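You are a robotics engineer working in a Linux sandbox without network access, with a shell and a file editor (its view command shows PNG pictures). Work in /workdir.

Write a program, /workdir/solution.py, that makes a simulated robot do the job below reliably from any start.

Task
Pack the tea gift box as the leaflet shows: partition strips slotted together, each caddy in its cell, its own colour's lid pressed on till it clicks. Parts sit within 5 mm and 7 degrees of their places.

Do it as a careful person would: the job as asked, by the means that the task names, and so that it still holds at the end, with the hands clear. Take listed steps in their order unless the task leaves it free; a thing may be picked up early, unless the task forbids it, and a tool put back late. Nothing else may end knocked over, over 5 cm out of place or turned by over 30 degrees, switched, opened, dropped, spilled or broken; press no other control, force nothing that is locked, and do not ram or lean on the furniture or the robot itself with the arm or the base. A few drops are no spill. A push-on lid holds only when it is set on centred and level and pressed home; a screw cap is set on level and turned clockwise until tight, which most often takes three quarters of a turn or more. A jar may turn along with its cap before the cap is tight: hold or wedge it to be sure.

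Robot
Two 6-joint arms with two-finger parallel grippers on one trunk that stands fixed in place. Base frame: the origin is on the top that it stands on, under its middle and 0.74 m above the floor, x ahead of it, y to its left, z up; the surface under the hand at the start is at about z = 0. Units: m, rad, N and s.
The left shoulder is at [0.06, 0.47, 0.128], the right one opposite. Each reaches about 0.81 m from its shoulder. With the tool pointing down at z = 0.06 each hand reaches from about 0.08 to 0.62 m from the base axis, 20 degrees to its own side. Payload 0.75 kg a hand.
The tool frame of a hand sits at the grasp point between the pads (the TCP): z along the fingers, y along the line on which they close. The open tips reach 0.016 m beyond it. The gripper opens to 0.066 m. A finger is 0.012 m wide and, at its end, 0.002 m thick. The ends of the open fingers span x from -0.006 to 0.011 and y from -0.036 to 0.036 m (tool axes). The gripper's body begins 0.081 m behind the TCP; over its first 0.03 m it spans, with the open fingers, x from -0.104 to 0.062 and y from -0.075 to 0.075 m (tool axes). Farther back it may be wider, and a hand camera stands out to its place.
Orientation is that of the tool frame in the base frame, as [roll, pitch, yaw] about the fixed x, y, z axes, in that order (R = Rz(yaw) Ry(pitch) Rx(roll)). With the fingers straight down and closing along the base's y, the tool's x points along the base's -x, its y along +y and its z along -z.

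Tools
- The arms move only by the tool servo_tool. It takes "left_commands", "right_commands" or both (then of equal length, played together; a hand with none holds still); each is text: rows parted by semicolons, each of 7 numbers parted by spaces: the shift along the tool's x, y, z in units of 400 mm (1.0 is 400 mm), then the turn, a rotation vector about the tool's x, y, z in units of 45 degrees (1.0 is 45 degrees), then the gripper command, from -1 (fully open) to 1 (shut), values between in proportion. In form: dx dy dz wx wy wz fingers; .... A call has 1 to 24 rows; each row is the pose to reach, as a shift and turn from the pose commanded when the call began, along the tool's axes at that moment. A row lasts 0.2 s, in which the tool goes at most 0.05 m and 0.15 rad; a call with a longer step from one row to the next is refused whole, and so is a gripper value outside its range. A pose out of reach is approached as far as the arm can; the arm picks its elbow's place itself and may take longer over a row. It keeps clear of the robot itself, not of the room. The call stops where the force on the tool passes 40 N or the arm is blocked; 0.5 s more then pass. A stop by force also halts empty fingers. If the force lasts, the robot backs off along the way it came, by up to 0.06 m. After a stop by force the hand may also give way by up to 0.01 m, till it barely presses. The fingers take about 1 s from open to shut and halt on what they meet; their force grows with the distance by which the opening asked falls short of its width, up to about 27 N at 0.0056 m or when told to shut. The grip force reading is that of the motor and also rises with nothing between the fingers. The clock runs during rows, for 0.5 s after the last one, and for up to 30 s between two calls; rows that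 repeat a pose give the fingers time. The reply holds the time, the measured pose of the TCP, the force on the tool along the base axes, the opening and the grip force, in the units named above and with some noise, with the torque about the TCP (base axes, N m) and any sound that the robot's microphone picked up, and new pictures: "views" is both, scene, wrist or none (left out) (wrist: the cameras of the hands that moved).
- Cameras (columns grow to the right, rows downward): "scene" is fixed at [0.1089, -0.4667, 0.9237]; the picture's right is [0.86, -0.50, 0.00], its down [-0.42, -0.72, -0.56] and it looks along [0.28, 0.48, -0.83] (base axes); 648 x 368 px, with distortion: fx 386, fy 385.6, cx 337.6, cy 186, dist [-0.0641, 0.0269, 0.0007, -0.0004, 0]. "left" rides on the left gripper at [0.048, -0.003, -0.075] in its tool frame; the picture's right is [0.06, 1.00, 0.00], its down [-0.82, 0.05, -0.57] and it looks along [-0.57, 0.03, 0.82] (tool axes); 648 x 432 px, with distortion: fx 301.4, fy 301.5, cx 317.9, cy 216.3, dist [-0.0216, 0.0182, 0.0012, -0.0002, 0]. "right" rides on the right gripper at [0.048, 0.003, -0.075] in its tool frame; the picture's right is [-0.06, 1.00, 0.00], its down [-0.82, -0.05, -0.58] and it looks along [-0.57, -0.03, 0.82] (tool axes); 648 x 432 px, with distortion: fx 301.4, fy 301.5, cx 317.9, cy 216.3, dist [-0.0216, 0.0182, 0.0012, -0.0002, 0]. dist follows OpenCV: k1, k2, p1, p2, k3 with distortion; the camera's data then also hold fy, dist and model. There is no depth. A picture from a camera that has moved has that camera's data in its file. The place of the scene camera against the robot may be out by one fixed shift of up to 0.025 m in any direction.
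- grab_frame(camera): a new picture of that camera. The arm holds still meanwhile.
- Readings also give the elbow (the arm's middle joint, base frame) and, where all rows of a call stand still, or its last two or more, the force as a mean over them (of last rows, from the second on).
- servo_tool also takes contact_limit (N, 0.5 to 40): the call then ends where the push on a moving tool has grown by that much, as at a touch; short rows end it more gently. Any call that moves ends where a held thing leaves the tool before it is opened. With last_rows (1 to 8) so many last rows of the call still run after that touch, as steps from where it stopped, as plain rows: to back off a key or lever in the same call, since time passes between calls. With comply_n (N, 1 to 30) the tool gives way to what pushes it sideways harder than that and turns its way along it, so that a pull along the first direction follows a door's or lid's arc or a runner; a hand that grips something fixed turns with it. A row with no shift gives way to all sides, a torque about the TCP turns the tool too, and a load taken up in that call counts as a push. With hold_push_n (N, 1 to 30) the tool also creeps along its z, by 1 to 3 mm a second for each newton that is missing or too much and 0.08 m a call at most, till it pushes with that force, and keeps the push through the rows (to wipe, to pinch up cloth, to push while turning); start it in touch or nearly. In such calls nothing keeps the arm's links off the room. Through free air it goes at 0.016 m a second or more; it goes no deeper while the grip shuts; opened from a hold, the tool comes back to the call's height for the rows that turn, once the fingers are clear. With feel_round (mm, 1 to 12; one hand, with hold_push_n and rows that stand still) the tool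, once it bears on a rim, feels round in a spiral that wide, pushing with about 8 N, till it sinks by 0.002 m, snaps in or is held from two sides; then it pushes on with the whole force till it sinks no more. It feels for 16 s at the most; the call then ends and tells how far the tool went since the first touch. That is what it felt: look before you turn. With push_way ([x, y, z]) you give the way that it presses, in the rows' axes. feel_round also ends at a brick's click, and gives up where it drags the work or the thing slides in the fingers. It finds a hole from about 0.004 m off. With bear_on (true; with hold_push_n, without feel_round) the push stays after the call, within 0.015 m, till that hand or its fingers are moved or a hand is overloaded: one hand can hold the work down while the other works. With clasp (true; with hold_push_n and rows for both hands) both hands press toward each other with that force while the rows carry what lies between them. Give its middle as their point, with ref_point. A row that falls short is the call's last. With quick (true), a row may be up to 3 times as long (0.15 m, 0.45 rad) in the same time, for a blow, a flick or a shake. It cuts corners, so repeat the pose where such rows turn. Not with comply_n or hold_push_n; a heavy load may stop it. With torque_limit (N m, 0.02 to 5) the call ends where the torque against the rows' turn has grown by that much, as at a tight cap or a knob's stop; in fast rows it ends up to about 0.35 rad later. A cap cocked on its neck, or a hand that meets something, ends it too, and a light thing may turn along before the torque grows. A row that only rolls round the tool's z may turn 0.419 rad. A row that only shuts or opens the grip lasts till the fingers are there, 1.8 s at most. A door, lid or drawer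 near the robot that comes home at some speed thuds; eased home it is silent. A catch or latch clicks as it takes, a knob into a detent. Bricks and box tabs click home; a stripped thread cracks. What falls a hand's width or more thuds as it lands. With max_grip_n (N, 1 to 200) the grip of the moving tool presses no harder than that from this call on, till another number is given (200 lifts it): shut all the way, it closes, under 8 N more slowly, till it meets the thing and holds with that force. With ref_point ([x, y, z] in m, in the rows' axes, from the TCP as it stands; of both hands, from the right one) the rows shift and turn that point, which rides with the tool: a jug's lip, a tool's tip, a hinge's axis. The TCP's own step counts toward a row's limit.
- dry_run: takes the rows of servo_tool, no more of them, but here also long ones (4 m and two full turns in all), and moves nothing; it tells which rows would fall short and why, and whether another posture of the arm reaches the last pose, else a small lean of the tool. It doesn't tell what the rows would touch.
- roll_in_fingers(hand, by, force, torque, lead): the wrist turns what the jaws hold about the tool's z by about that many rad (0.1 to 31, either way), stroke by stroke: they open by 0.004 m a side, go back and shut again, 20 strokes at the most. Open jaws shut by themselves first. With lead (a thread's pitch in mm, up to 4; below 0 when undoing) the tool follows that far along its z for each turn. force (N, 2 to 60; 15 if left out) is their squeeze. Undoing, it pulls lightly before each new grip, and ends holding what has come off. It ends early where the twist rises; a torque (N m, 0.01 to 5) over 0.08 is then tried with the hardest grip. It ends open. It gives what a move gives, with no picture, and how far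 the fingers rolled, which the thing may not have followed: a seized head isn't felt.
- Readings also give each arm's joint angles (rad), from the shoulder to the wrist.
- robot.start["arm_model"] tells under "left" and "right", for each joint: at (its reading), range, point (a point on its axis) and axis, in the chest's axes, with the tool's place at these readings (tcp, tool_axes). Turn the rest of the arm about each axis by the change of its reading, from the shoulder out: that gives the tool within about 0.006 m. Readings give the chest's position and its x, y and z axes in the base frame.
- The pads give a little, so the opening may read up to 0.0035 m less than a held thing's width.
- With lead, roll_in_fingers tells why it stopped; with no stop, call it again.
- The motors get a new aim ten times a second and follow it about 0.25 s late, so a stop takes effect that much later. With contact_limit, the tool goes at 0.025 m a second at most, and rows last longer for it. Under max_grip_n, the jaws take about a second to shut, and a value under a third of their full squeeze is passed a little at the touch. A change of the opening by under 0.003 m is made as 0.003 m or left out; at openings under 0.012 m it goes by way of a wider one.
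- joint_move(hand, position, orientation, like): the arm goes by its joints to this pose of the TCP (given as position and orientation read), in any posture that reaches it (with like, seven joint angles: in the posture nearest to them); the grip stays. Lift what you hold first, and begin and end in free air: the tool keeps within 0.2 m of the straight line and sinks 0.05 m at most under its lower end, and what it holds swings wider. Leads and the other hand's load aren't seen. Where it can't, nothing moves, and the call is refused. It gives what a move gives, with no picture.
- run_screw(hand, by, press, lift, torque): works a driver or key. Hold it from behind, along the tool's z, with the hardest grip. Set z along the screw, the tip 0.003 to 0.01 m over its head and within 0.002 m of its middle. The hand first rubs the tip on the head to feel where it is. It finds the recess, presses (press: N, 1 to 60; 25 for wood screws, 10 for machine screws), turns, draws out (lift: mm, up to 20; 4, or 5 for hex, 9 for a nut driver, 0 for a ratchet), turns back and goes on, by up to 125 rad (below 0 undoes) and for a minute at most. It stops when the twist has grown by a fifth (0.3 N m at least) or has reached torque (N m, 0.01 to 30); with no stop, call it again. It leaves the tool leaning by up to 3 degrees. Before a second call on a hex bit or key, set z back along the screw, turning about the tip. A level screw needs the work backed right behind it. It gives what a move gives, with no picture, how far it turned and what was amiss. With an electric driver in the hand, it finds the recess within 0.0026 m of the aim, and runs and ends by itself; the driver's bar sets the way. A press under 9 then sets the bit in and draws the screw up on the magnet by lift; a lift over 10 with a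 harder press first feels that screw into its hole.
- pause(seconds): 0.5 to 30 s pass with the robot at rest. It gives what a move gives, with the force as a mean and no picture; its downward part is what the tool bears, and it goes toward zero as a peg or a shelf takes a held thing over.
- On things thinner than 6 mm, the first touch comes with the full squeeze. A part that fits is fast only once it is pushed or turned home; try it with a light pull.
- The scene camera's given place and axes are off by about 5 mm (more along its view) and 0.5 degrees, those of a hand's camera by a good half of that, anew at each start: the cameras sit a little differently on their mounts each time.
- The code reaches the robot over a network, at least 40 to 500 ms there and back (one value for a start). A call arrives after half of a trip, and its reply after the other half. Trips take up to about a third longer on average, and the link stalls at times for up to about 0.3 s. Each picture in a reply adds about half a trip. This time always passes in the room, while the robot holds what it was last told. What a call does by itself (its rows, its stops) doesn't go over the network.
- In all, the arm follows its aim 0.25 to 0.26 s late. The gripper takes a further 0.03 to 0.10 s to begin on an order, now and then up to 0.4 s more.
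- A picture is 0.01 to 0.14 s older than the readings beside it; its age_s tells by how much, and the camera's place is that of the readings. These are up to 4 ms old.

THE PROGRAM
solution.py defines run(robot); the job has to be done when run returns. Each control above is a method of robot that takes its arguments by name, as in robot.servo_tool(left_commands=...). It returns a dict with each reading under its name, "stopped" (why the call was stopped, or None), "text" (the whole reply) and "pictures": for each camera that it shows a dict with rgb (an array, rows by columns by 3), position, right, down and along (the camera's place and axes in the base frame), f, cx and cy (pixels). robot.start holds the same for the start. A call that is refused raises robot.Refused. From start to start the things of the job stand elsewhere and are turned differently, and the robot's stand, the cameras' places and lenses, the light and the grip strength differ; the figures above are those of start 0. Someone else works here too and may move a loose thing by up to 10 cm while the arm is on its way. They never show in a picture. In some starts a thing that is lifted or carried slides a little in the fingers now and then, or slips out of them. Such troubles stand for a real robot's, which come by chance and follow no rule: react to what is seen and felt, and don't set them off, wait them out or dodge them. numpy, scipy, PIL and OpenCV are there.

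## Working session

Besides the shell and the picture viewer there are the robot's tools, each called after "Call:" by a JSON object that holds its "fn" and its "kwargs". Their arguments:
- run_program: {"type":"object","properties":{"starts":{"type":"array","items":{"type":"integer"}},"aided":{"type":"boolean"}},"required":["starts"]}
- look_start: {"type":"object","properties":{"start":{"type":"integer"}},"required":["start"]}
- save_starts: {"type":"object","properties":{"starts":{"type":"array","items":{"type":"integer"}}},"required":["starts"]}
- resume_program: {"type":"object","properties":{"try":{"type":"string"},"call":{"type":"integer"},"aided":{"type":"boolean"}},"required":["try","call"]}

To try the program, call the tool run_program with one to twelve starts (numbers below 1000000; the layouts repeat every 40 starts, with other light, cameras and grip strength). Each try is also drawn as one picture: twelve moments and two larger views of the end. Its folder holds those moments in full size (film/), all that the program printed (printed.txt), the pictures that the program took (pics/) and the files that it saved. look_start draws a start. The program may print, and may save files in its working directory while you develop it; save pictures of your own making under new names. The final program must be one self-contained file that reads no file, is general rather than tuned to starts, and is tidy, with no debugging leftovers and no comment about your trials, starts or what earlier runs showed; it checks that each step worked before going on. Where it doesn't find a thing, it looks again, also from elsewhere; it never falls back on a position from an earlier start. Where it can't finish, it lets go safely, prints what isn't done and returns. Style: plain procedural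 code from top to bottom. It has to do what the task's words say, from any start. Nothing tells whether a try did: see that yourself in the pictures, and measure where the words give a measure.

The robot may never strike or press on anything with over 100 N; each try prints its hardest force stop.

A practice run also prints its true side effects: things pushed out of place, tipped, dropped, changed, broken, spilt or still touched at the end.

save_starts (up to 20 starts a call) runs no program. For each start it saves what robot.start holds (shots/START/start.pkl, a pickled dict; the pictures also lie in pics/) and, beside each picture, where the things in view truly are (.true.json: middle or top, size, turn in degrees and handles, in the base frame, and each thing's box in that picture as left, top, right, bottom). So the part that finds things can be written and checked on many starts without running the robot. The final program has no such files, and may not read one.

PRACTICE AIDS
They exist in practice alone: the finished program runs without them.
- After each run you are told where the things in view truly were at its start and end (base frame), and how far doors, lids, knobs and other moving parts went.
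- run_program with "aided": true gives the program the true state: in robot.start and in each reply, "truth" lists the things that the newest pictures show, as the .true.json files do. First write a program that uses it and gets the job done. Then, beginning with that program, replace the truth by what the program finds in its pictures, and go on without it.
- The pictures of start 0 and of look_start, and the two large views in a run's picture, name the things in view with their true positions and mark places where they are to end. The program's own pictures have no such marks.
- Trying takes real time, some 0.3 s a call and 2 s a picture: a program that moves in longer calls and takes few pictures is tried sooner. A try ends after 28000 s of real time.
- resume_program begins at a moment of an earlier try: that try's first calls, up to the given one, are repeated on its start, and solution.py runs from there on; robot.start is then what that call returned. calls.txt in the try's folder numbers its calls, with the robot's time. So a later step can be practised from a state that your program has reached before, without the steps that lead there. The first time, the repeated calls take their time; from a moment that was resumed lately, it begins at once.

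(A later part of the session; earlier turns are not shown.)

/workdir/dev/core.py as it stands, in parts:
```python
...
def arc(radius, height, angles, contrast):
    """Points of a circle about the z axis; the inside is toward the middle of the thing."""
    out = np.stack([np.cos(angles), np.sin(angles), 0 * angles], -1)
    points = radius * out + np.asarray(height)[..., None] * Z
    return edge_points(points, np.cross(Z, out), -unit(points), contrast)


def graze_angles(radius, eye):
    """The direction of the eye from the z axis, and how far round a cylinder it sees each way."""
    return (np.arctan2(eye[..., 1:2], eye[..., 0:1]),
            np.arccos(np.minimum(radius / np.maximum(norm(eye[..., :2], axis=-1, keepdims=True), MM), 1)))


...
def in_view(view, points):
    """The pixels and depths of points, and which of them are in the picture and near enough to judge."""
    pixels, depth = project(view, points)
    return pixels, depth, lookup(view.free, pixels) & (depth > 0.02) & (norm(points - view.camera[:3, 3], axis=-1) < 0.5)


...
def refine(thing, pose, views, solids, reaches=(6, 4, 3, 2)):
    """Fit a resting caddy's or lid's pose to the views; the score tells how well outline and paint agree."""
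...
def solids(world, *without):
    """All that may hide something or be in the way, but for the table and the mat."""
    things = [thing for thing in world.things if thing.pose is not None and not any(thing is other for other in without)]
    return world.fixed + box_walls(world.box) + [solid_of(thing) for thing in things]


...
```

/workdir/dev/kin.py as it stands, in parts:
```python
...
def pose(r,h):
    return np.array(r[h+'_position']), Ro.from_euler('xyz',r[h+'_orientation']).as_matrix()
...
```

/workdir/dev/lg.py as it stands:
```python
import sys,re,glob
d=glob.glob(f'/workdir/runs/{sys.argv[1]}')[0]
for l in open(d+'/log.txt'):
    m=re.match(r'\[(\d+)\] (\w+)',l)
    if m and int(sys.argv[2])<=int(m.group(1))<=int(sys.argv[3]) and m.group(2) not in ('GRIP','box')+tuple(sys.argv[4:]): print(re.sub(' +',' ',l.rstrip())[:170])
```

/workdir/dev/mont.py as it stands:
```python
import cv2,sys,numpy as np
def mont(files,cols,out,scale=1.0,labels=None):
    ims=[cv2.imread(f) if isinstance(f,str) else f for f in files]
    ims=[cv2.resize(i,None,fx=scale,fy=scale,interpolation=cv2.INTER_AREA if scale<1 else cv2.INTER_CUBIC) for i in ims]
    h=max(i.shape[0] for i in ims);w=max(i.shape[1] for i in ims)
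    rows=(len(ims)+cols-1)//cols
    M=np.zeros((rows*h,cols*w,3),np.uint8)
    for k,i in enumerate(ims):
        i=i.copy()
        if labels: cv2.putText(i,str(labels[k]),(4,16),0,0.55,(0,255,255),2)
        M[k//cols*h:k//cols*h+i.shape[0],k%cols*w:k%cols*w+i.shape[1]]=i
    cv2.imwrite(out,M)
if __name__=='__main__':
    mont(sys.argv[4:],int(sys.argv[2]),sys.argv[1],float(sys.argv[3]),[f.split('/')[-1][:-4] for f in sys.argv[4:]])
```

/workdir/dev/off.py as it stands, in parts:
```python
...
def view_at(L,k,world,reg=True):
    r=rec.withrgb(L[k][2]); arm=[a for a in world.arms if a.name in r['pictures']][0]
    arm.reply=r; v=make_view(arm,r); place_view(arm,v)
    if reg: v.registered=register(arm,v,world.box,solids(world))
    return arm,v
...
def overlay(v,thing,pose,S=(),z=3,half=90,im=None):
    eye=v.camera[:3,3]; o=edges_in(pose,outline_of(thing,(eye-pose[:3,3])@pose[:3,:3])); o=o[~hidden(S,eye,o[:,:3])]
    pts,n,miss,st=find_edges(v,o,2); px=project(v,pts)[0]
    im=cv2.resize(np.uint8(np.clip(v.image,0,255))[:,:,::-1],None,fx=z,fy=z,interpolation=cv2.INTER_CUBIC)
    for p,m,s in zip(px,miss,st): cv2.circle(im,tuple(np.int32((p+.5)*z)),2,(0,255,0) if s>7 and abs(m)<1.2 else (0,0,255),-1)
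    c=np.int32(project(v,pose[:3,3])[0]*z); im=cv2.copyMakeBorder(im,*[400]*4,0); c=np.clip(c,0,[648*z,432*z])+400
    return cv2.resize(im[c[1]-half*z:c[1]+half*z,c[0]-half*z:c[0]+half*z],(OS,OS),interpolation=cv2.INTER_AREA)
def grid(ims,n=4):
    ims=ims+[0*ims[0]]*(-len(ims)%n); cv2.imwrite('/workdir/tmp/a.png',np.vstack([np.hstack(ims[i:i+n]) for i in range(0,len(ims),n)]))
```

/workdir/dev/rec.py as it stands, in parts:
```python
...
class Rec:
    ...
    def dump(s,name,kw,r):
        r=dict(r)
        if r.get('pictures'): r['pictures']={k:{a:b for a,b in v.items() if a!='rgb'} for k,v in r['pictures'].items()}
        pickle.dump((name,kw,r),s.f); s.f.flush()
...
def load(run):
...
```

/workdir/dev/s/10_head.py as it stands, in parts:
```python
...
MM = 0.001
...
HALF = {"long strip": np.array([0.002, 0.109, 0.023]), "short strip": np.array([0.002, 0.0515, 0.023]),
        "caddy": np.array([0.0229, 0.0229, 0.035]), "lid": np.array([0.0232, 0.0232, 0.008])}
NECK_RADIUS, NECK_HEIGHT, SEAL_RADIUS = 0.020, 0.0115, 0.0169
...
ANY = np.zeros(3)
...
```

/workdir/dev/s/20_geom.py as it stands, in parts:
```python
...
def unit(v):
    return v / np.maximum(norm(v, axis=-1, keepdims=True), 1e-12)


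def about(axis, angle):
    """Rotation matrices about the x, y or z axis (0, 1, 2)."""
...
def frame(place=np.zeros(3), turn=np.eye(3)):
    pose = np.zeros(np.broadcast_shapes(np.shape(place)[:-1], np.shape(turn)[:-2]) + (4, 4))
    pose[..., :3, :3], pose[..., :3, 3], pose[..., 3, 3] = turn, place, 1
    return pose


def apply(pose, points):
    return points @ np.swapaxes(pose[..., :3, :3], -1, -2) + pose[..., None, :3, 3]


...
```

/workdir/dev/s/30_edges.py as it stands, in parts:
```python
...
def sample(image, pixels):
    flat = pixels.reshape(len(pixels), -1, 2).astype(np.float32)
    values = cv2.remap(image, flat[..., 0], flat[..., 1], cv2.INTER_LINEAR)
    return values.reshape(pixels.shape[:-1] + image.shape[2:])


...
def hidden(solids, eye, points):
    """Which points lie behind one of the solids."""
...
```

View /workdir/runs/024_start14/film.png

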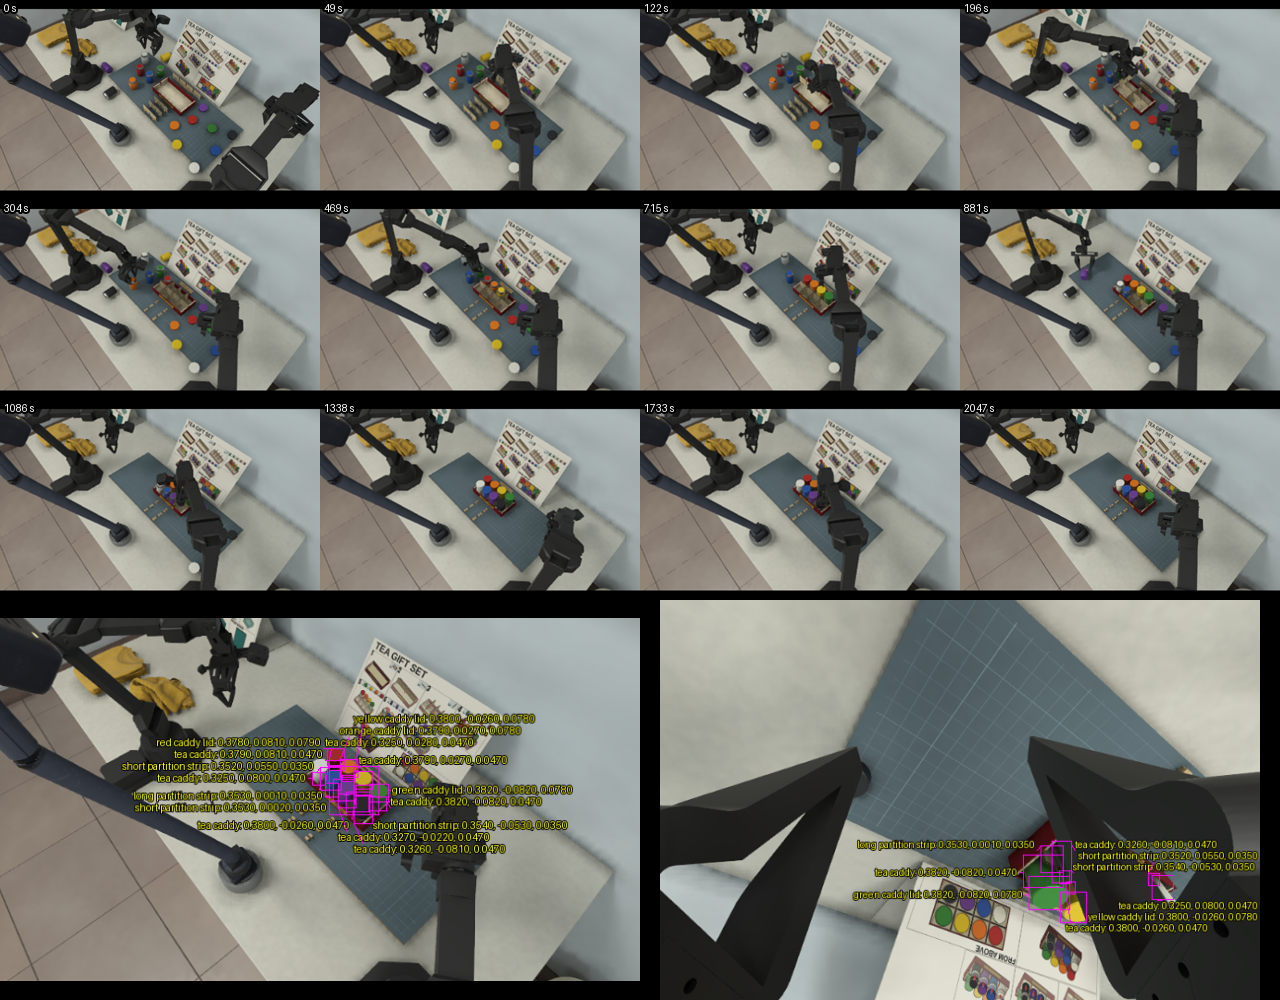

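```bash
cd /workdir/dev; cat pics.py; cat off.py; python lg.py 024_start14 515 546 box | cut -c1-220; grep found /workdir/runs/024_start14/log.txt
```

```text
import sys,glob,cv2
from mont import mont
d=glob.glob(f'/workdir/runs/{sys.argv[1]}*')[0]
import rec
L=rec.load(d); off=int(sys.argv[2]); lo,hi=int(sys.argv[3]),int(sys.argv[4]); F=[];N=[]
for k,(n,kw,r) in enumerate(L):
    if lo<=k+off<=hi and k:
        for c,p in (r.get('pictures') or {}).items():
            if 'file' in p: F.append(p['file']);N.append(f'{k+off} {c[0]}')
sc=float(sys.argv[5]) if len(sys.argv)>5 else (1 if len(F)<=6 else .62)
mont(F,min(len(F),3 if sc>.7 else 4),'/workdir/tmp/a.png',sc,N); print(len(F))
import pickle,rec,sys,types,glob,numpy as np,cv2
import core; from core import *
core.note=lambda *a:None
OS=520
np.set_printoptions(linewidth=200,suppress=True,precision=2)
def world_at(run,step):
    d=glob.glob(f'/workdir/runs/{run}*')[0]
    return pickle.load(open(f'{d}/w{step:02d}.pkl','rb'))
def view_at(L,k,world,reg=True):
    r=rec.withrgb(L[k][2]); arm=[a for a in world.arms if a.name in r['pictures']][0]
    arm.reply=r; v=make_view(arm,r); place_view(arm,v)
    if reg: v.registered=register(arm,v,world.box,solids(world))
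    return arm,v
def rectify(v,z,xr,yr,s=6000,pose=np.eye(4)):
    x,y=np.meshgrid(np.arange(xr[1],xr[0],-1/s),np.arange(yr[1],yr[0],-1/s),indexing='ij')
    P=np.stack([x,y,0*x+z],-1)@pose[:3,:3].T+pose[:3,3]
    return np.uint8(np.clip(sample(v.image,project(v,P)[0]),0,255))[:,:,::-1].copy(),lambda a,b:(int((yr[1]-b)*s),int((xr[1]-a)*s))
def overlay(v,thing,pose,S=(),z=3,half=90,im=None):
    eye=v.camera[:3,3]; o=edges_in(pose,outline_of(thing,(eye-pose[:3,3])@pose[:3,:3])); o=o[~hidden(S,eye,o[:,:3])]
    pts,n,miss,st=find_edges(v,o,2); px=project(v,pts)[0]
    im=cv2.resize(np.uint8(np.clip(v.image,0,255))[:,:,::-1],None,fx=z,fy=z,interpolation=cv2.INTER_CUBIC)
    for p,m,s in zip(px,miss,st): cv2.circle(im,tuple(np.int32((p+.5)*z)),2,(0,255,0) if s>7 and abs(m)<1.2 else (0,0,255),-1)
    c=np.int32(project(v,pose[:3,3])[0]*z); im=cv2.copyMakeBorder(im,*[400]*4,0); c=np.clip(c,0,[648*z,432*z])+400
    return cv2.resize(im[c[1]-half*z:c[1]+half*z,c[0]-half*z:c[0]+half*z],(OS,OS),interpolation=cv2.INTER_AREA)
def grid(ims,n=4):
    ims=ims+[0*ims[0]]*(-len(ims)%n); cv2.imwrite('/workdir/tmp/a.png',np.vstack([np.hstack(ims[i:i+n]) for i in range(0,len(ims),n)]))
[516] down [ 0.2 0.7 0.5 -0.2 0. 0.1] 3.6 [-2.3 0.7 -0. ]
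[517] width 0.0445 29
[520] grip 93 0.817 0.817 [ 0.2 -0.2 0.4 -0. -0.1 0. ] [ 0.1 -0.2 0.5 -0. -0. 0. ]
[520] put True [-0. -0.2 0.2 -0. -0. -0. ]
[526] hover 5 [-0.1 -0.5 0.2 -0.4 0.2 -0.1] [ 0.6 -0.5 1.1 0.1 0.1 -0.2]
[530] down [-0.3 0.8 -0.3 -0. -0.2 0.1] 5 [-1.3 0.5 -0.9]
[533] sight True [-0.1 -0. 0.3] 65 0.769 0.625 [-0.3 -1.4 -0. 0.1 0. -0. ]
[533] STEP 15 caddy black t 953 cpu 68.3
[533] plan caddy black left (-217,255,28 h3 l-40 r0) (-155,101,62 h-15 l50 r-0)
[535] sight True [-0. -0.3 0.3] 96 0.688 0.47 [-0.6 -0.7 0. -0. 0.2 -1.1]
[536] sight True [-0.3 -0.3 0.2] 96 0.719 0.53 [-0.2 0. 0. -0. 0.4 0.2]
[539] hover 2 [-0.1 0. 1.7 -0.2 0.1 -0.3] [ 0.2 2.1 1.5 -0.1 0.2 -0.1]
[542] down [-0.3 0.6 0.3 0.2 0.4 -0.2] 4.7 [-1.5 2. 1.4]
[543] width 0.0445 29
[546] grip 68 0.721 0.806 [ 0.6 0.2 0.4 -0.1 0.2 0.1] [ 0.6 0.2 1. -0.1 1. 0.1]
[32] found [('cred', 0.8), ('corange', 0.91), ('cyellow', 0.89), ('cgreen', 0.6), ('cwhite', 0.87), ('cblue', 0.63), ('cpurple', 0.85), ('cblack', 0.56), ('lred', 0.91), ('lorange', 0.87), ('lyellow', 0.89), ('lgreen', 0.91), ('lwhite', 0.81), ('lblue', 0.93), ('lpurple', 0.93), ('lblack', 0.86)]
```

```bash
cd /workdir/dev; python pics.py 024_start14 0 534 600; python - <<'E'
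from off import *
d=glob.glob('/workdir/runs/024_start14')[0]
L=rec.load(d)
import json
for k in (0,535,546,559,596):
    r=L[k][2]
    for t in r.get('truth',[]):
        if 'caddy' in t.get('name','') and 'lid' not in t['name'] and (abs(t['middle'][0]-0.102)<0.02 or k>540): print(k,t); 
E
```

```text
11Traceback (most recent call last):
  File "<stdin>", line 8, in <module>
KeyError: 'middle'
```

View /workdir/tmp/a.png

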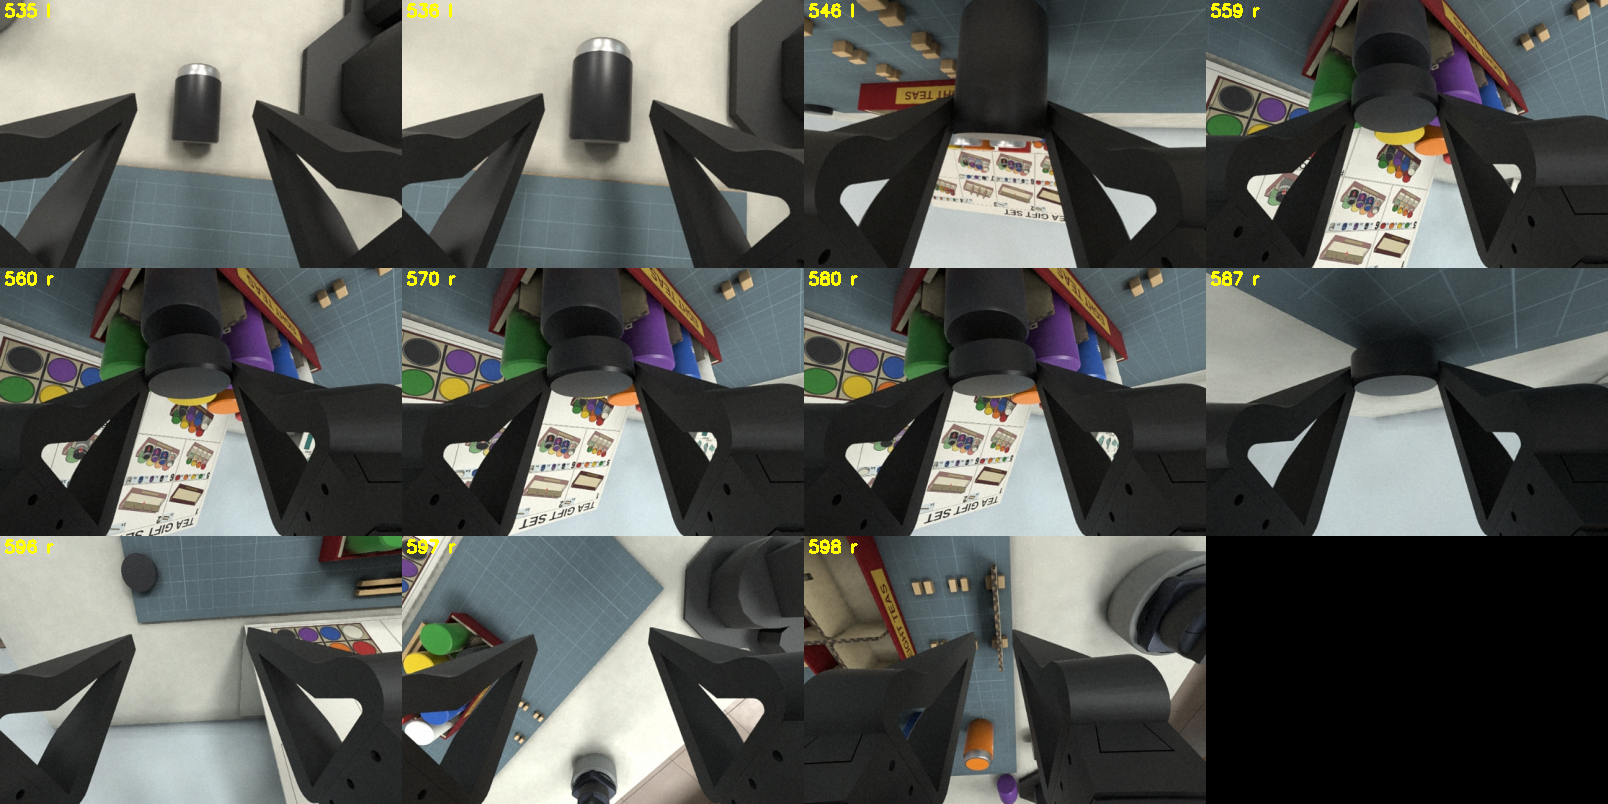

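```bash
cd /workdir/dev; cat rec.py; ls /workdir/runs/024_start14/pics | head -5; ls /workdir/runs/024_start14/pics | wc -l;  ls /workdir/runs/024_start13/pics | wc -l; ls /workdir/runs/ | tr '\n' ' '; df -h /workdir | tail -1; cat t_dir.py | head -40
```

```text
import pickle,traceback
class Rec:
    def __init__(s,robot):
        s.r=robot; s.Refused=robot.Refused; s.start=robot.start; s.f=open('rec.pkl','wb'); s.n=0; s.dump('start',{},robot.start)
    def dump(s,name,kw,r):
        r=dict(r)
        if r.get('pictures'): r['pictures']={k:{a:b for a,b in v.items() if a!='rgb'} for k,v in r['pictures'].items()}
        pickle.dump((name,kw,r),s.f); s.f.flush()
    def __getattr__(s,name):
        def f(**kw):
            r=getattr(s.r,name)(**kw); s.n+=1; s.dump(name,kw,r); return r
        return f
def load(run):
    import glob,cv2,json,numpy as np
    d=glob.glob(f'/workdir/runs/{run}*')[0] if '/' not in run else run
    f=open(d+'/rec.pkl','rb'); L=[]
    while True:
        try: L.append(pickle.load(f))
        except Exception: break
    files={c:sorted(glob.glob(d+f'/pics/*_{c}.png')) for c in ('left','right','scene')}
    for k,(n,kw,r) in enumerate(L):
        for c,p in (r.get('pictures') or {}).items():
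            if files[c]: p['file']=files[c].pop(0)
    return L
def withrgb(r):
    import cv2
    r=dict(r)
    if r.get('pictures'): r['pictures']={c:{**p,'rgb':cv2.imread(p['file'])[:,:,::-1].copy()} for c,p in r['pictures'].items() if 'file' in p}
    return r
000_left.json
000_left.png
000_right.json
000_right.png
000_scene.json
434
280
002_start1 004_start0 005_start10 006_start10 007_start10 008_start10 009_start0 009_start4 009_start7 010_start1 010_start2 011_start1 011_start2 012_start0 012_start1 012_start11 012_start2 012_start3 012_start4 012_start5 012_start7 013_start0 014_start0 015_start0 016_start0 017_start0 017_start1 017_start5 018_start0 019_start0 020_start0 020_start2 020_start3 020_start4 020_start5 020_start7 021_start0 022_start11 022_start13 022_start14 022_start19 022_start34 022_start6 022_start8 022_start9 023_start14 024_start0 024_start1 024_start10 024_start12 024_start13 024_start14 024_start2 024_start3 024_start34 024_start4 024_start5 024_start7 /dev/vda        252G  4.1G   78G   5% /
from off import *
import re,off
off.OS=260
ims=[]
for d in sorted(glob.glob('/workdir/runs/020_start*')+glob.glob('/workdir/runs/017_start*')):
    run=d.split('/')[-1]
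    try: w,n=world_at(run,0)
    except Exception as e: print(run,e); continue
    L=rec.load(run)
    ly=[t for t in w.things[4:] if t.pose is not None and abs(t.pose[2,2])<.5]
    if not ly: continue
    V=[view_at(L,k,w)[1] for k in range(1,n+1) if L[k][2].get('pictures')]
    for t in ly:
        F=[refine(t,p,V,solids(w,t)) for p in (t.pose,t.pose@frame(turn=about(0,np.pi)))]
        one=[[refine(t,f.pose,[v],solids(w,t),(9,6,4,3,2)) for f in F] for v in V if in_view(v,t.pose[:3,3])[2] and norm(v.camera[:3,3]-t.pose[:3,3])<.4]
        print(run,t.colour,[(f.count,round(f.share,2),round(f.score,2)) for f in F],[(round(a.score,2),round(b.score,2)) for a,b in one])
        f=max(F,key=lambda f:f.score); v=min([v for v in V if in_view(v,t.pose[:3,3])[2]],key=lambda v:norm(v.camera[:3,3]-t.pose[:3,3]))
        ims.append(overlay(v,t,f.pose,solids(w,t),half=60))
grid(ims,6)
```

```bash
cd /workdir/dev; cat > t_neck0.py <<'E'
from off import *
for d in sorted(glob.glob('/workdir/runs/024_start*')+glob.glob('/workdir/runs/022_start*')):
    run=d.split('/')[-1]
    w,n=pickle.load(open(d+'/w00.pkl','rb')); L=rec.load(d)
    T=L[0][2]['truth']
    if run=='024_start14': print([t for t in T if 'caddy' in t['name']][:8][-1])
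    box=[t for t in T if 'long' in t['name']][0]
    key=[k for k in box if 'mid' in k or 'cent' in k][0]
    off=np.array(box[key])-[0.097,0,0.031]
    for t in w.things[4:12]:
        if t.pose is not None and abs(t.pose[2,2])<.5:
            tt=min([x for x in T if x['name']=='tea caddy'],key=lambda x:norm(np.array(x[key])-off-t.pose[:3,3]))
            print(run,t.colour,round(t.score,2),np.round(np.degrees(np.arctan2(t.pose[1,2],t.pose[0,2]))),{k:v for k,v in tt.items() if k not in('name','box')})
E
python t_neck0.py | cut -c1-220
```

```text
022_start11 white 0.92 -5.0 {'centre': [0.518, 0.297, 0.023], 'size': [0.046, 0.046, 0.07], 'yaw': -95.0, 'tilt': 90, 'foot_top_z': [-0.008, 0.054]}
022_start11 purple 0.92 90.0 {'centre': [0.236, 0.43, 0.023], 'size': [0.046, 0.046, 0.07], 'yaw': -180.0, 'tilt': 90, 'foot_top_z': [-0.004, 0.049]}
022_start13 purple 0.72 179.0 {'centre': [0.168, 0.261, 0.023], 'size': [0.046, 0.046, 0.07], 'yaw': -91.0, 'tilt': 90, 'foot_top_z': [-0.008, 0.054]}
022_start14 yellow 0.9 -7.0 {'centre': [0.526, 0.253, 0.023], 'size': [0.046, 0.046, 0.07], 'yaw': 82.0, 'tilt': 90, 'foot_top_z': [-0.004, 0.049]}
022_start14 purple 0.86 93.0 {'centre': [0.192, 0.431, 0.023], 'size': [0.046, 0.046, 0.07], 'yaw': -177.0, 'tilt': 90, 'foot_top_z': [-0.008, 0.054]}
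022_start14 black 0.61 4.0 {'centre': [0.102, 0.252, 0.023], 'size': [0.046, 0.046, 0.07], 'yaw': -88.0, 'tilt': 90, 'foot_top_z': [-0.004, 0.049]}
022_start19 purple 0.84 91.0 {'centre': [0.281, 0.424, 0.023], 'size': [0.046, 0.046, 0.07], 'yaw': 2.0, 'tilt': 90, 'foot_top_z': [-0.004, 0.049]}
022_start19 black 0.8 -176.0 {'centre': [0.165, 0.237, 0.023], 'size': [0.046, 0.046, 0.07], 'yaw': -86.0, 'tilt': 90, 'foot_top_z': [-0.008, 0.054]}
022_start34 orange 0.69 177.0 {'centre': [0.164, 0.106, 0.023], 'size': [0.046, 0.046, 0.07], 'yaw': -93.0, 'tilt': 90, 'foot_top_z': [-0.004, 0.049]}
022_start34 white 0.72 90.0 {'centre': [0.346, 0.381, 0.023], 'size': [0.046, 0.046, 0.07], 'yaw': 1.0, 'tilt': 90, 'foot_top_z': [-0.004, 0.049]}
022_start34 black 0.65 172.0 {'centre': [0.167, 0.206, 0.023], 'size': [0.046, 0.046, 0.07], 'yaw': 83.0, 'tilt': 90, 'foot_top_z': [-0.004, 0.049]}
022_start9 purple 0.95 87.0 {'centre': [0.232, 0.428, 0.023], 'size': [0.046, 0.046, 0.07], 'yaw': 177.0, 'tilt': 90, 'foot_top_z': [-0.008, 0.054]}
024_start12 white 0.89 8.0 {'centre': [0.58, 0.286, 0.023], 'size': [0.046, 0.046, 0.07], 'yaw': 98.0, 'tilt': 90, 'foot_top_z': [-0.01, 0.055]}
024_start13 purple 0.71 179.0 {'centre': [0.168, 0.261, 0.023], 'size': [0.046, 0.046, 0.07], 'yaw': -91.0, 'tilt': 90, 'foot_top_z': [-0.008, 0.054]}
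{'name': 'tea caddy', 'centre': [0.102, 0.252, 0.023], 'size': [0.046, 0.046, 0.07], 'yaw': -88.0, 'tilt': 90, 'foot_top_z': [-0.004, 0.049]}
024_start14 yellow 0.89 -7.0 {'centre': [0.526, 0.253, 0.023], 'size': [0.046, 0.046, 0.07], 'yaw': 82.0, 'tilt': 90, 'foot_top_z': [-0.004, 0.049]}
024_start14 purple 0.85 93.0 {'centre': [0.192, 0.431, 0.023], 'size': [0.046, 0.046, 0.07], 'yaw': -177.0, 'tilt': 90, 'foot_top_z': [-0.008, 0.054]}
024_start14 black 0.56 3.0 {'centre': [0.102, 0.252, 0.023], 'size': [0.046, 0.046, 0.07], 'yaw': -88.0, 'tilt': 90, 'foot_top_z': [-0.004, 0.049]}
024_start2 orange 0.89 177.0 {'centre': [0.175, 0.115, 0.023], 'size': [0.046, 0.046, 0.07], 'yaw': -93.0, 'tilt': 90, 'foot_top_z': [-0.001, 0.047]}
024_start34 orange 0.67 177.0 {'centre': [0.164, 0.106, 0.023], 'size': [0.046, 0.046, 0.07], 'yaw': -93.0, 'tilt': 90, 'foot_top_z': [-0.004, 0.049]}
024_start34 white 0.72 91.0 {'centre': [0.346, 0.381, 0.023], 'size': [0.046, 0.046, 0.07], 'yaw': 1.0, 'tilt': 90, 'foot_top_z': [-0.004, 0.049]}
024_start34 black 0.64 173.0 {'centre': [0.167, 0.206, 0.023], 'size': [0.046, 0.046, 0.07], 'yaw': 83.0, 'tilt': 90, 'foot_top_z': [-0.004, 0.049]}
024_start4 white 0.87 -0.0 {'centre': [0.582, 0.258, 0.023], 'size': [0.046, 0.046, 0.07], 'yaw': 90.0, 'tilt': 90, 'foot_top_z': [-0.01, 0.055]}
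024_start5 orange 0.87 174.0 {'centre': [0.163, 0.252, 0.023], 'size': [0.046, 0.046, 0.07], 'yaw': 84.0, 'tilt': 90, 'foot_top_z': [-0.01, 0.055]}
024_start5 white 0.87 1.0 {'centre': [0.578, 0.309, 0.023], 'size': [0.046, 0.046, 0.07], 'yaw': -89.0, 'tilt': 90, 'foot_top_z': [-0.004, 0.049]}
024_start7 black 0.76 -177.0 {'centre': [0.124, 0.336, 0.023], 'size': [0.046, 0.046, 0.07], 'yaw': 93.0, 'tilt': 90, 'foot_top_z': [-0.004, 0.049]}
```

```bash
cd /workdir/dev; cat > t_neck1.py <<'E'
from off import *
import re
cases=[]
for d in sorted(glob.glob('/workdir/runs/024_start*')+glob.glob('/workdir/runs/022_start*')):
    run=d.split('/')[-1]
    w,n=pickle.load(open(d+'/w00.pkl','rb')); L=rec.load(d)
    ly=[t for t in w.things[4:12] if t.pose is not None and abs(t.pose[2,2])<.5]
    st=[t for t in w.things[4:12] if t.pose is not None and abs(t.pose[2,2])>.5 and t.colour in('white','black','yellow')]
    V=[view_at(L,k,w)[1] for k in range(1,n+1) if L[k][2].get('pictures')]
    log=open(d+'/log.txt').read().split('\n')
    for t in ly+st:
        pose=t.pose
        if run.endswith('start14') and t.colour=='black': pose=refine(t,pose@frame(turn=about(0,np.pi)),V,solids(w,t)).pose
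        k0=[i for i,l in enumerate(log) if f'plan caddy {t.colour}' in l]; ks=[]
        if k0:
            for l in log[k0[0]+1:]:
                if 'sight' in l: ks.append(int(l[1:l.index(']')]))
                elif 'box' not in l: break
        S=[]
        for k in ks:
            try: S.append(view_at(L,k,w)[1])
            except Exception as e: pass
        def small(v): 
            v=Record(**vars(v)); v.image=np.uint8(np.clip(v.image,0,255)); return v
        pickle.dump((run,t,pose,[small(v) for v in V if norm(v.camera[:3,3]-pose[:3,3])<.5 and in_view(v,pose[:3,3])[2]],[small(v) for v in S],solids(w,t)),open(f'/workdir/tmp/neck_{run}_{t.colour}.pkl','wb'))
E
time python t_neck1.py; ls /workdir/tmp/neck_* | wc -l; du -shc /workdir/tmp/neck_* | tail -1
```

```text
71
551M	total
real	0m53.754s
user	0m46.781s
sys	0m1.698s
```

```bash
cd /workdir/dev; cat > t_neck2.py <<'E'
from off import *
def neck_shows(pose, views, solids):
    radius, _, half = HALF["caddy"]
    total, count = np.zeros(2), np.full(2, 3.0)
    for view in views:
        eye = view.camera[:3, 3]
        local = (eye - pose[:3, 3]) @ pose[:3, :3]
        toward, graze = graze_angles(radius, local)
        angles = toward + graze * np.linspace(-0.7, 0.7, 9)
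        for k, end in enumerate((1, -1)):
            bands = np.array([arc(r, end * (half - depth), angles, ANY)[:, :3] for r, depth in ((NECK_RADIUS + MM, 0.005), (radius, 0.019))])
            points = apply(pose, bands)
            pixels, _, shown = in_view(view, points)
            shown = (shown & ~hidden(solids, eye, points)).all(0) & (abs(unit(local - end * half * Z)[2]) < 0.75)
            light = np.log(sample(view.image, pixels) + 20)
            total[k] += norm(light[0] - light[1], axis=-1)[shown].sum()
            count[k] += shown.sum()
    return total / count, count-3
if __name__=='__main__':
  for f in sorted(glob.glob('/workdir/tmp/neck_*.pkl')):
    run,t,pose,V,S,sol=pickle.load(open(f,'rb'))
    if (abs(pose[2,2])>.5)!=(len(sys.argv)>1): continue
    for v in V+S: v.image=np.float32(v.image)
    out=[]
    for views in [V]+[[s] for s in S]:
        F=[refine(t,p,views,sol,(9,6,4,3,2)) for p in (pose,pose@frame(turn=about(0,np.pi)))]
        N=[neck_shows(f.pose,views,sol)[0] for f in F]
        out.append(f"{F[0].score:.2f}/{F[1].score:.2f} n {N[0][0]:.2f},{N[0][1]:.2f}/{N[1][0]:.2f},{N[1][1]:.2f}")
    print(run[2:3],run[9:],t.colour[:3],' | '.join(out))
E
python t_neck2.py
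```

```text
2 11 pur 0.91/0.40 n 0.63,0.10/0.10,0.63 | 0.81/0.40 n 0.60,0.05/0.06,0.60 | 0.78/0.39 n 0.65,0.05/0.06,0.65
2 11 whi 0.93/0.62 n 0.46,0.04/0.04,0.43 | 0.84/0.57 n 0.38,0.06/0.06,0.40 | 0.83/0.43 n 0.34,0.07/0.07,0.35
2 13 pur 0.66/0.44 n 0.75,0.16/0.17,0.75
2 14 bla 0.53/0.65 n 0.17,0.74/0.75,0.17
2 14 pur 0.88/0.40 n 0.60,0.11/0.10,0.60
2 14 yel 0.90/0.36 n 0.84,0.13/0.16,0.81
2 19 bla 0.80/0.61 n 1.36,0.13/0.14,1.35 | 0.42/0.38 n 1.13,0.11/0.10,1.08 | 0.54/0.49 n 0.93,0.09/0.12,0.85
2 19 pur 0.86/0.38 n 0.50,0.09/0.09,0.49 | 0.49/0.25 n 0.45,0.05/0.06,0.36 | 0.67/0.25 n 0.42,0.05/0.06,0.46
2 34 bla 0.66/0.48 n 1.17,0.14/0.14,1.07 | 0.56/0.49 n 1.09,0.12/0.11,0.96 | 0.59/0.43 n 0.91,0.12/0.12,0.74
2 34 ora 0.60/0.49 n 0.99,0.09/0.09,0.99 | 0.62/0.38 n 0.84,0.09/0.09,0.83 | 0.73/0.39 n 0.83,0.11/0.11,0.82
2 34 whi 0.76/0.52 n 0.45,0.06/0.07,0.40 | 0.25/0.32 n 0.45,0.00/0.00,0.40 | 0.05/0.05 n 0.59,0.00/0.00,0.63
2 9 pur 0.93/0.40 n 0.65,0.09/0.09,0.65 | 0.74/0.43 n 0.63,0.06/0.07,0.62 | 0.71/0.40 n 0.66,0.07/0.08,0.65
4 12 whi 0.92/0.61 n 0.47,0.05/0.05,0.45 | 0.78/0.52 n 0.42,0.02/0.03,0.44 | 0.80/0.48 n 0.35,0.04/0.04,0.37
4 13 pur 0.63/0.43 n 0.76,0.16/0.16,0.76 | 0.82/0.35 n 0.66,0.08/0.08,0.64 | 0.81/0.33 n 0.52,0.07/0.06,0.46
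4 14 bla 0.52/0.60 n 0.18,0.74/0.75,0.18 | 0.25/0.46 n 0.24,0.63/0.68,0.24 | 0.30/0.53 n 0.20,0.64/0.68,0.22
4 14 pur 0.84/0.38 n 0.60,0.11/0.10,0.60 | 0.59/0.36 n 0.55,0.06/0.06,0.54 | 0.66/0.46 n 0.58,0.10/0.11,0.58
4 14 yel 0.90/0.40 n 0.83,0.14/0.15,0.81 | 0.83/0.34 n 0.62,0.09/0.12,0.50 | 0.83/0.33 n 0.00,0.15/0.16,0.00
4 2 ora 0.87/0.62 n 1.03,0.12/0.12,1.03 | 0.80/0.37 n 0.95,0.09/0.10,0.94 | 0.80/0.34 n 1.00,0.10/0.09,0.99
4 34 bla 0.66/0.48 n 1.19,0.14/0.13,1.07 | 0.60/0.41 n 1.19,0.13/0.12,1.06 | 0.62/0.43 n 1.00,0.14/0.13,0.82
4 34 ora 0.60/0.52 n 1.00,0.09/0.09,1.00 | 0.51/0.54 n 0.87,0.11/0.11,0.85 | 0.59/0.37 n 0.81,0.12/0.12,0.78
4 34 whi 0.75/0.54 n 0.44,0.07/0.07,0.40 | 0.73/0.52 n 0.44,0.03/0.03,0.40 | 0.77/0.41 n 0.49,0.04/0.04,0.50
4 4 whi 0.88/0.63 n 0.45,0.05/0.06,0.42 | 0.85/0.57 n 0.34,0.05/0.05,0.34 | 0.83/0.59 n 0.20,0.08/0.08,0.20
4 5 ora 0.82/0.54 n 0.86,0.10/0.11,0.82 | 0.81/0.39 n 0.83,0.09/0.09,0.65 | 0.72/0.36 n 0.73,0.10/0.07,0.58
4 5 whi 0.90/0.64 n 0.47,0.06/0.06,0.41 | 0.72/0.36 n 0.00,0.08/0.07,0.00 | 0.75/0.40 n 0.00,0.17/0.15,0.00
4 7 bla 0.75/0.52 n 1.20,0.16/0.16,1.19 | 0.73/0.33 n 1.13,0.05/0.05,1.12 | 0.72/0.35 n 1.11,0.07/0.07,1.10
```

```bash
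cd /workdir/dev; cat > t_neck3.py <<'E'
from off import *
import off; off.OS=400
run,t,pose,V,S,sol=pickle.load(open('/workdir/tmp/neck_024_start14_black.pkl','rb'))
for v in V+S: v.image=np.float32(v.image)
ims=[]
print(pose[:3,3],pose[:3,2],t.pose[:3,3],t.pose[:3,2])
for v in S+V[:4]:
    print(v.camera[:3,3]); ims.append(overlay(v,t,t.pose,sol,half=100 if len(ims)<2 else 60))
grid(ims,3)
E
python t_neck3.py
```

```text
[-0.24  0.25  0.02] [-1.   -0.04 -0.  ] [-0.24  0.25  0.02] [1.   0.06 0.  ]
[-0.21  0.25  0.2 ]
[-0.21  0.25  0.16]
[0.06 0.46 0.36]
[-0.14  0.27  0.36]
[-0.26  0.27  0.36]
[-0.25  0.26  0.36]
```

View /workdir/tmp/a.png

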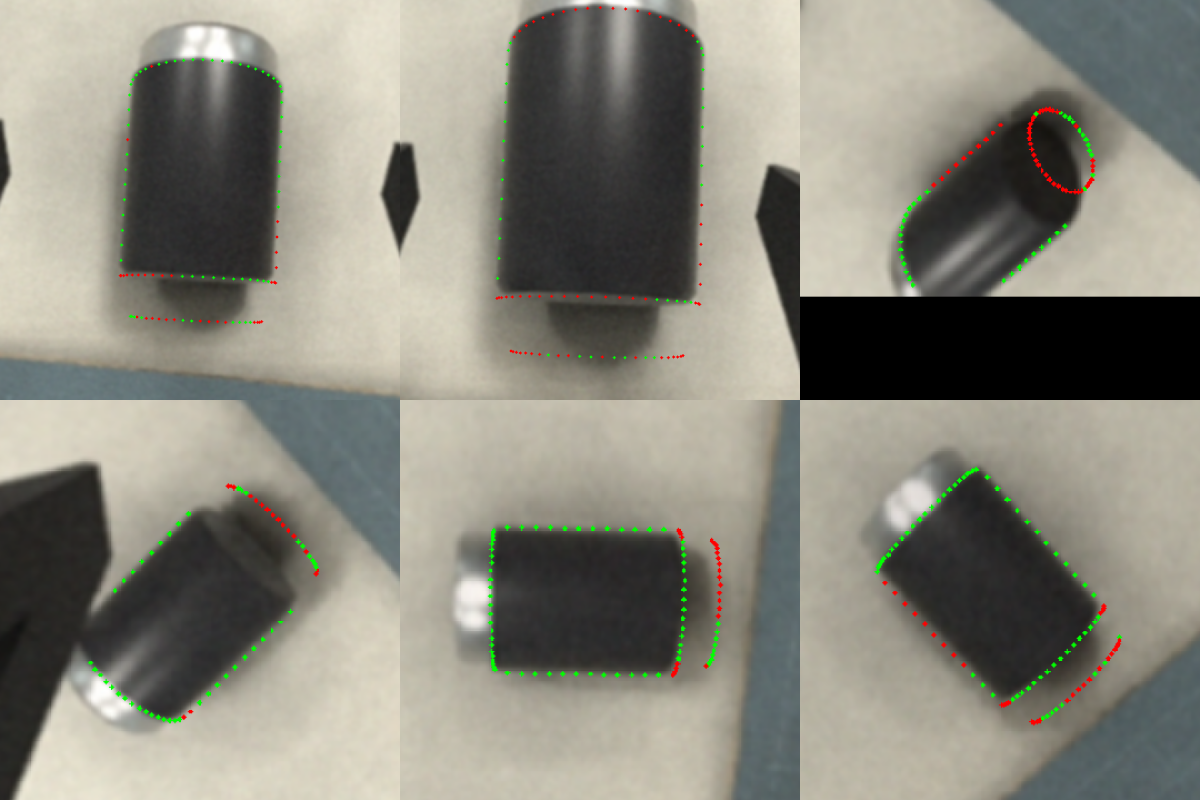

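```bash
cd /workdir/dev; cat > t_neck4.py <<'E'
from off import *
from t_neck2 import neck_shows
FL=frame(turn=about(0,np.pi)); FB=frame(-NECK_HEIGHT*Z,about(0,np.pi))
def bright(pose,views,solids):
    radius, _, half = HALF["caddy"]; vals=[]
    for view in views:
        eye = view.camera[:3, 3]
        local = (eye - pose[:3, 3]) @ pose[:3, :3]
        toward, graze = graze_angles(radius, local)
        angles = toward + graze * np.linspace(-0.7, 0.7, 15)
        points=apply(pose,np.concatenate([arc(NECK_RADIUS,half-d,angles,ANY)[:,:3] for d in (.003,.006)]))
        pixels, _, shown = in_view(view, points)
        shown = shown & ~hidden(solids+[(pose@frame(-NECK_HEIGHT/2*Z),HALF['caddy']-NECK_HEIGHT/2*Z,True)], eye, points)
        if shown.sum()>10: vals.append(np.percentile((sample(view.image,pixels[None])[0]*view.gains).mean(-1)[shown],[20,50,90]))
    return np.round(np.median(vals,0)).astype(int) if vals else None
for f in sorted(glob.glob('/workdir/tmp/neck_*.pkl')):
    run,t,pose,V,S,sol=pickle.load(open(f,'rb'))
    if (abs(pose[2,2])>.5)!=(len(sys.argv)>1): continue
    for v in V+S: v.image=np.float32(v.image)
    if run.endswith('start14') and t.colour=='black': pose=refine(t,t.pose@FB,V,sol).pose
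    out=[]
    for views in [V]+[[s] for s in S]:
        F=[refine(t,p,views,sol,(9,6,4,3,2)) for p in (pose,pose@FL,pose@FB)]
        out.append('/'.join(f"{f.score:.2f}" for f in F)+f' {bright(F[0].pose,views,sol)} {bright(F[2].pose,views,sol)}')
    print(run[2:3],run[9:],t.colour[:3],' | '.join(out))
E
python t_neck4.py
```

```text
2 11 pur 0.91/0.40/0.66 [ 99 114 138] [73 78 99] | 0.81/0.40/0.69 [102 115 157] [57 80 95] | 0.78/0.39/0.66 [105 125 156] [46 59 78]
2 11 whi 0.93/0.62/0.67 [ 94 114 127] [ 94 104 112] | 0.84/0.57/0.74 [ 92 112 124] [42 67 71] | 0.83/0.43/0.69 [ 91 116 127] [35 60 71]
2 13 pur 0.66/0.44/0.41 [111 142 231] [45 50 70]
2 14 bla 0.67/0.52/0.65 [130 145 248] [ 65  80 119]
2 14 pur 0.88/0.40/0.51 [100 116 137] [70 72 77]
2 14 yel 0.90/0.36/0.66 [105 126 136] [102 108 119]
2 19 bla 0.80/0.61/0.57 [125 168 256] [53 63 97] | 0.42/0.38/0.31 [ 89 129 181] [71 75 82] | 0.54/0.49/0.52 [ 85 100 146] [81 84 92]
2 19 pur 0.86/0.38/0.69 [108 120 140] [66 70 81] | 0.49/0.25/0.43 [ 87 112 123] [74 76 79] | 0.67/0.25/0.56 [ 71  98 134] [85 88 95]
2 34 bla 0.66/0.48/0.54 [113 134 204] [38 50 86] | 0.56/0.49/0.50 [ 89 116 156] [76 80 83] | 0.59/0.43/0.57 [ 77  95 121] [88 89 96]
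2 34 ora 0.60/0.49/0.47 [123 136 221] [ 49  63 127] | 0.62/0.38/0.67 [129 141 223] [52 65 99] | 0.73/0.39/0.59 [133 147 229] [55 62 91]
2 34 whi 0.76/0.52/0.68 [ 99 115 136] [ 92  97 103] | 0.25/0.32/0.48 [ 98 115 188] None | 0.05/0.05/0.07 [ 94 146 151] None
2 9 pur 0.93/0.40/0.66 [115 132 180] [ 73  84 134] | 0.74/0.43/0.50 [107 137 216] [ 80  84 150] | 0.71/0.40/0.56 [101 129 209] [ 79  83 154]
4 12 whi 0.92/0.61/0.75 [107 125 133] [134 141 145] | 0.78/0.52/0.54 [ 89 105 118] [63 67 71] | 0.80/0.48/0.61 [102 118 135] [78 80 85]
4 13 pur 0.63/0.43/0.42 [113 143 231] [46 49 69] | 0.82/0.35/0.45 [102 135 208] [74 77 82] | 0.81/0.33/0.54 [ 79 103 132] [80 82 88]
4 14 bla 0.75/0.46/0.62 [127 142 250] [ 64  80 116] | 0.46/0.34/0.50 [158 176 262] [ 70  87 142] | 0.62/0.36/0.58 [160 170 267] [ 67  92 163]
4 14 pur 0.84/0.38/0.50 [ 98 119 137] [70 72 77] | 0.59/0.36/0.67 [ 94 115 127] [ 87 120 148] | 0.66/0.46/0.66 [105 124 138] [ 95 108 147]
4 14 yel 0.90/0.40/0.67 [101 125 139] [101 107 117] | 0.83/0.34/0.44 [ 86 114 138] [94 96 99] | 0.83/0.33/0.42 [ 91 111 132] [88 90 93]
4 2 ora 0.87/0.62/0.70 [138 153 238] [55 61 85] | 0.80/0.37/0.64 [146 170 241] [58 61 65] | 0.80/0.34/0.76 [144 157 225] [58 62 67]
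4 34 bla 0.66/0.48/0.52 [115 133 206] [39 49 86] | 0.60/0.41/0.43 [105 123 184] [74 77 80] | 0.62/0.43/0.65 [ 73 104 121] [82 84 88]
4 34 ora 0.60/0.52/0.46 [122 141 223] [ 49  64 128] | 0.51/0.54/0.49 [113 132 220] [72 75 78] | 0.59/0.37/0.57 [109 127 216] [57 61 64]
4 34 whi 0.75/0.54/0.69 [ 99 112 138] [ 93  96 104] | 0.73/0.52/0.42 [ 88 100 121] [76 80 83] | 0.77/0.41/0.62 [ 69 105 123] [86 88 90]
4 4 whi 0.88/0.63/0.71 [122 137 148] [135 145 155] | 0.85/0.57/0.69 [132 142 156] [132 135 144] | 0.83/0.59/0.44 [132 150 157] [133 137 148]
4 5 ora 0.82/0.54/0.59 [110 163 245] [59 70 97] | 0.81/0.39/0.44 [102 142 219] [80 86 92] | 0.72/0.36/0.51 [ 69  90 139] [77 80 84]
4 5 whi 0.90/0.64/0.67 [109 128 142] [140 148 158] | 0.72/0.36/0.56 None [170 175 177] | 0.75/0.40/0.58 None [153 160 166]
4 7 bla 0.75/0.52/0.50 [121 146 253] [30 43 79] | 0.73/0.33/0.64 [150 181 258] [37 50 87] | 0.72/0.35/0.62 [156 197 258] [37 52 89]
```

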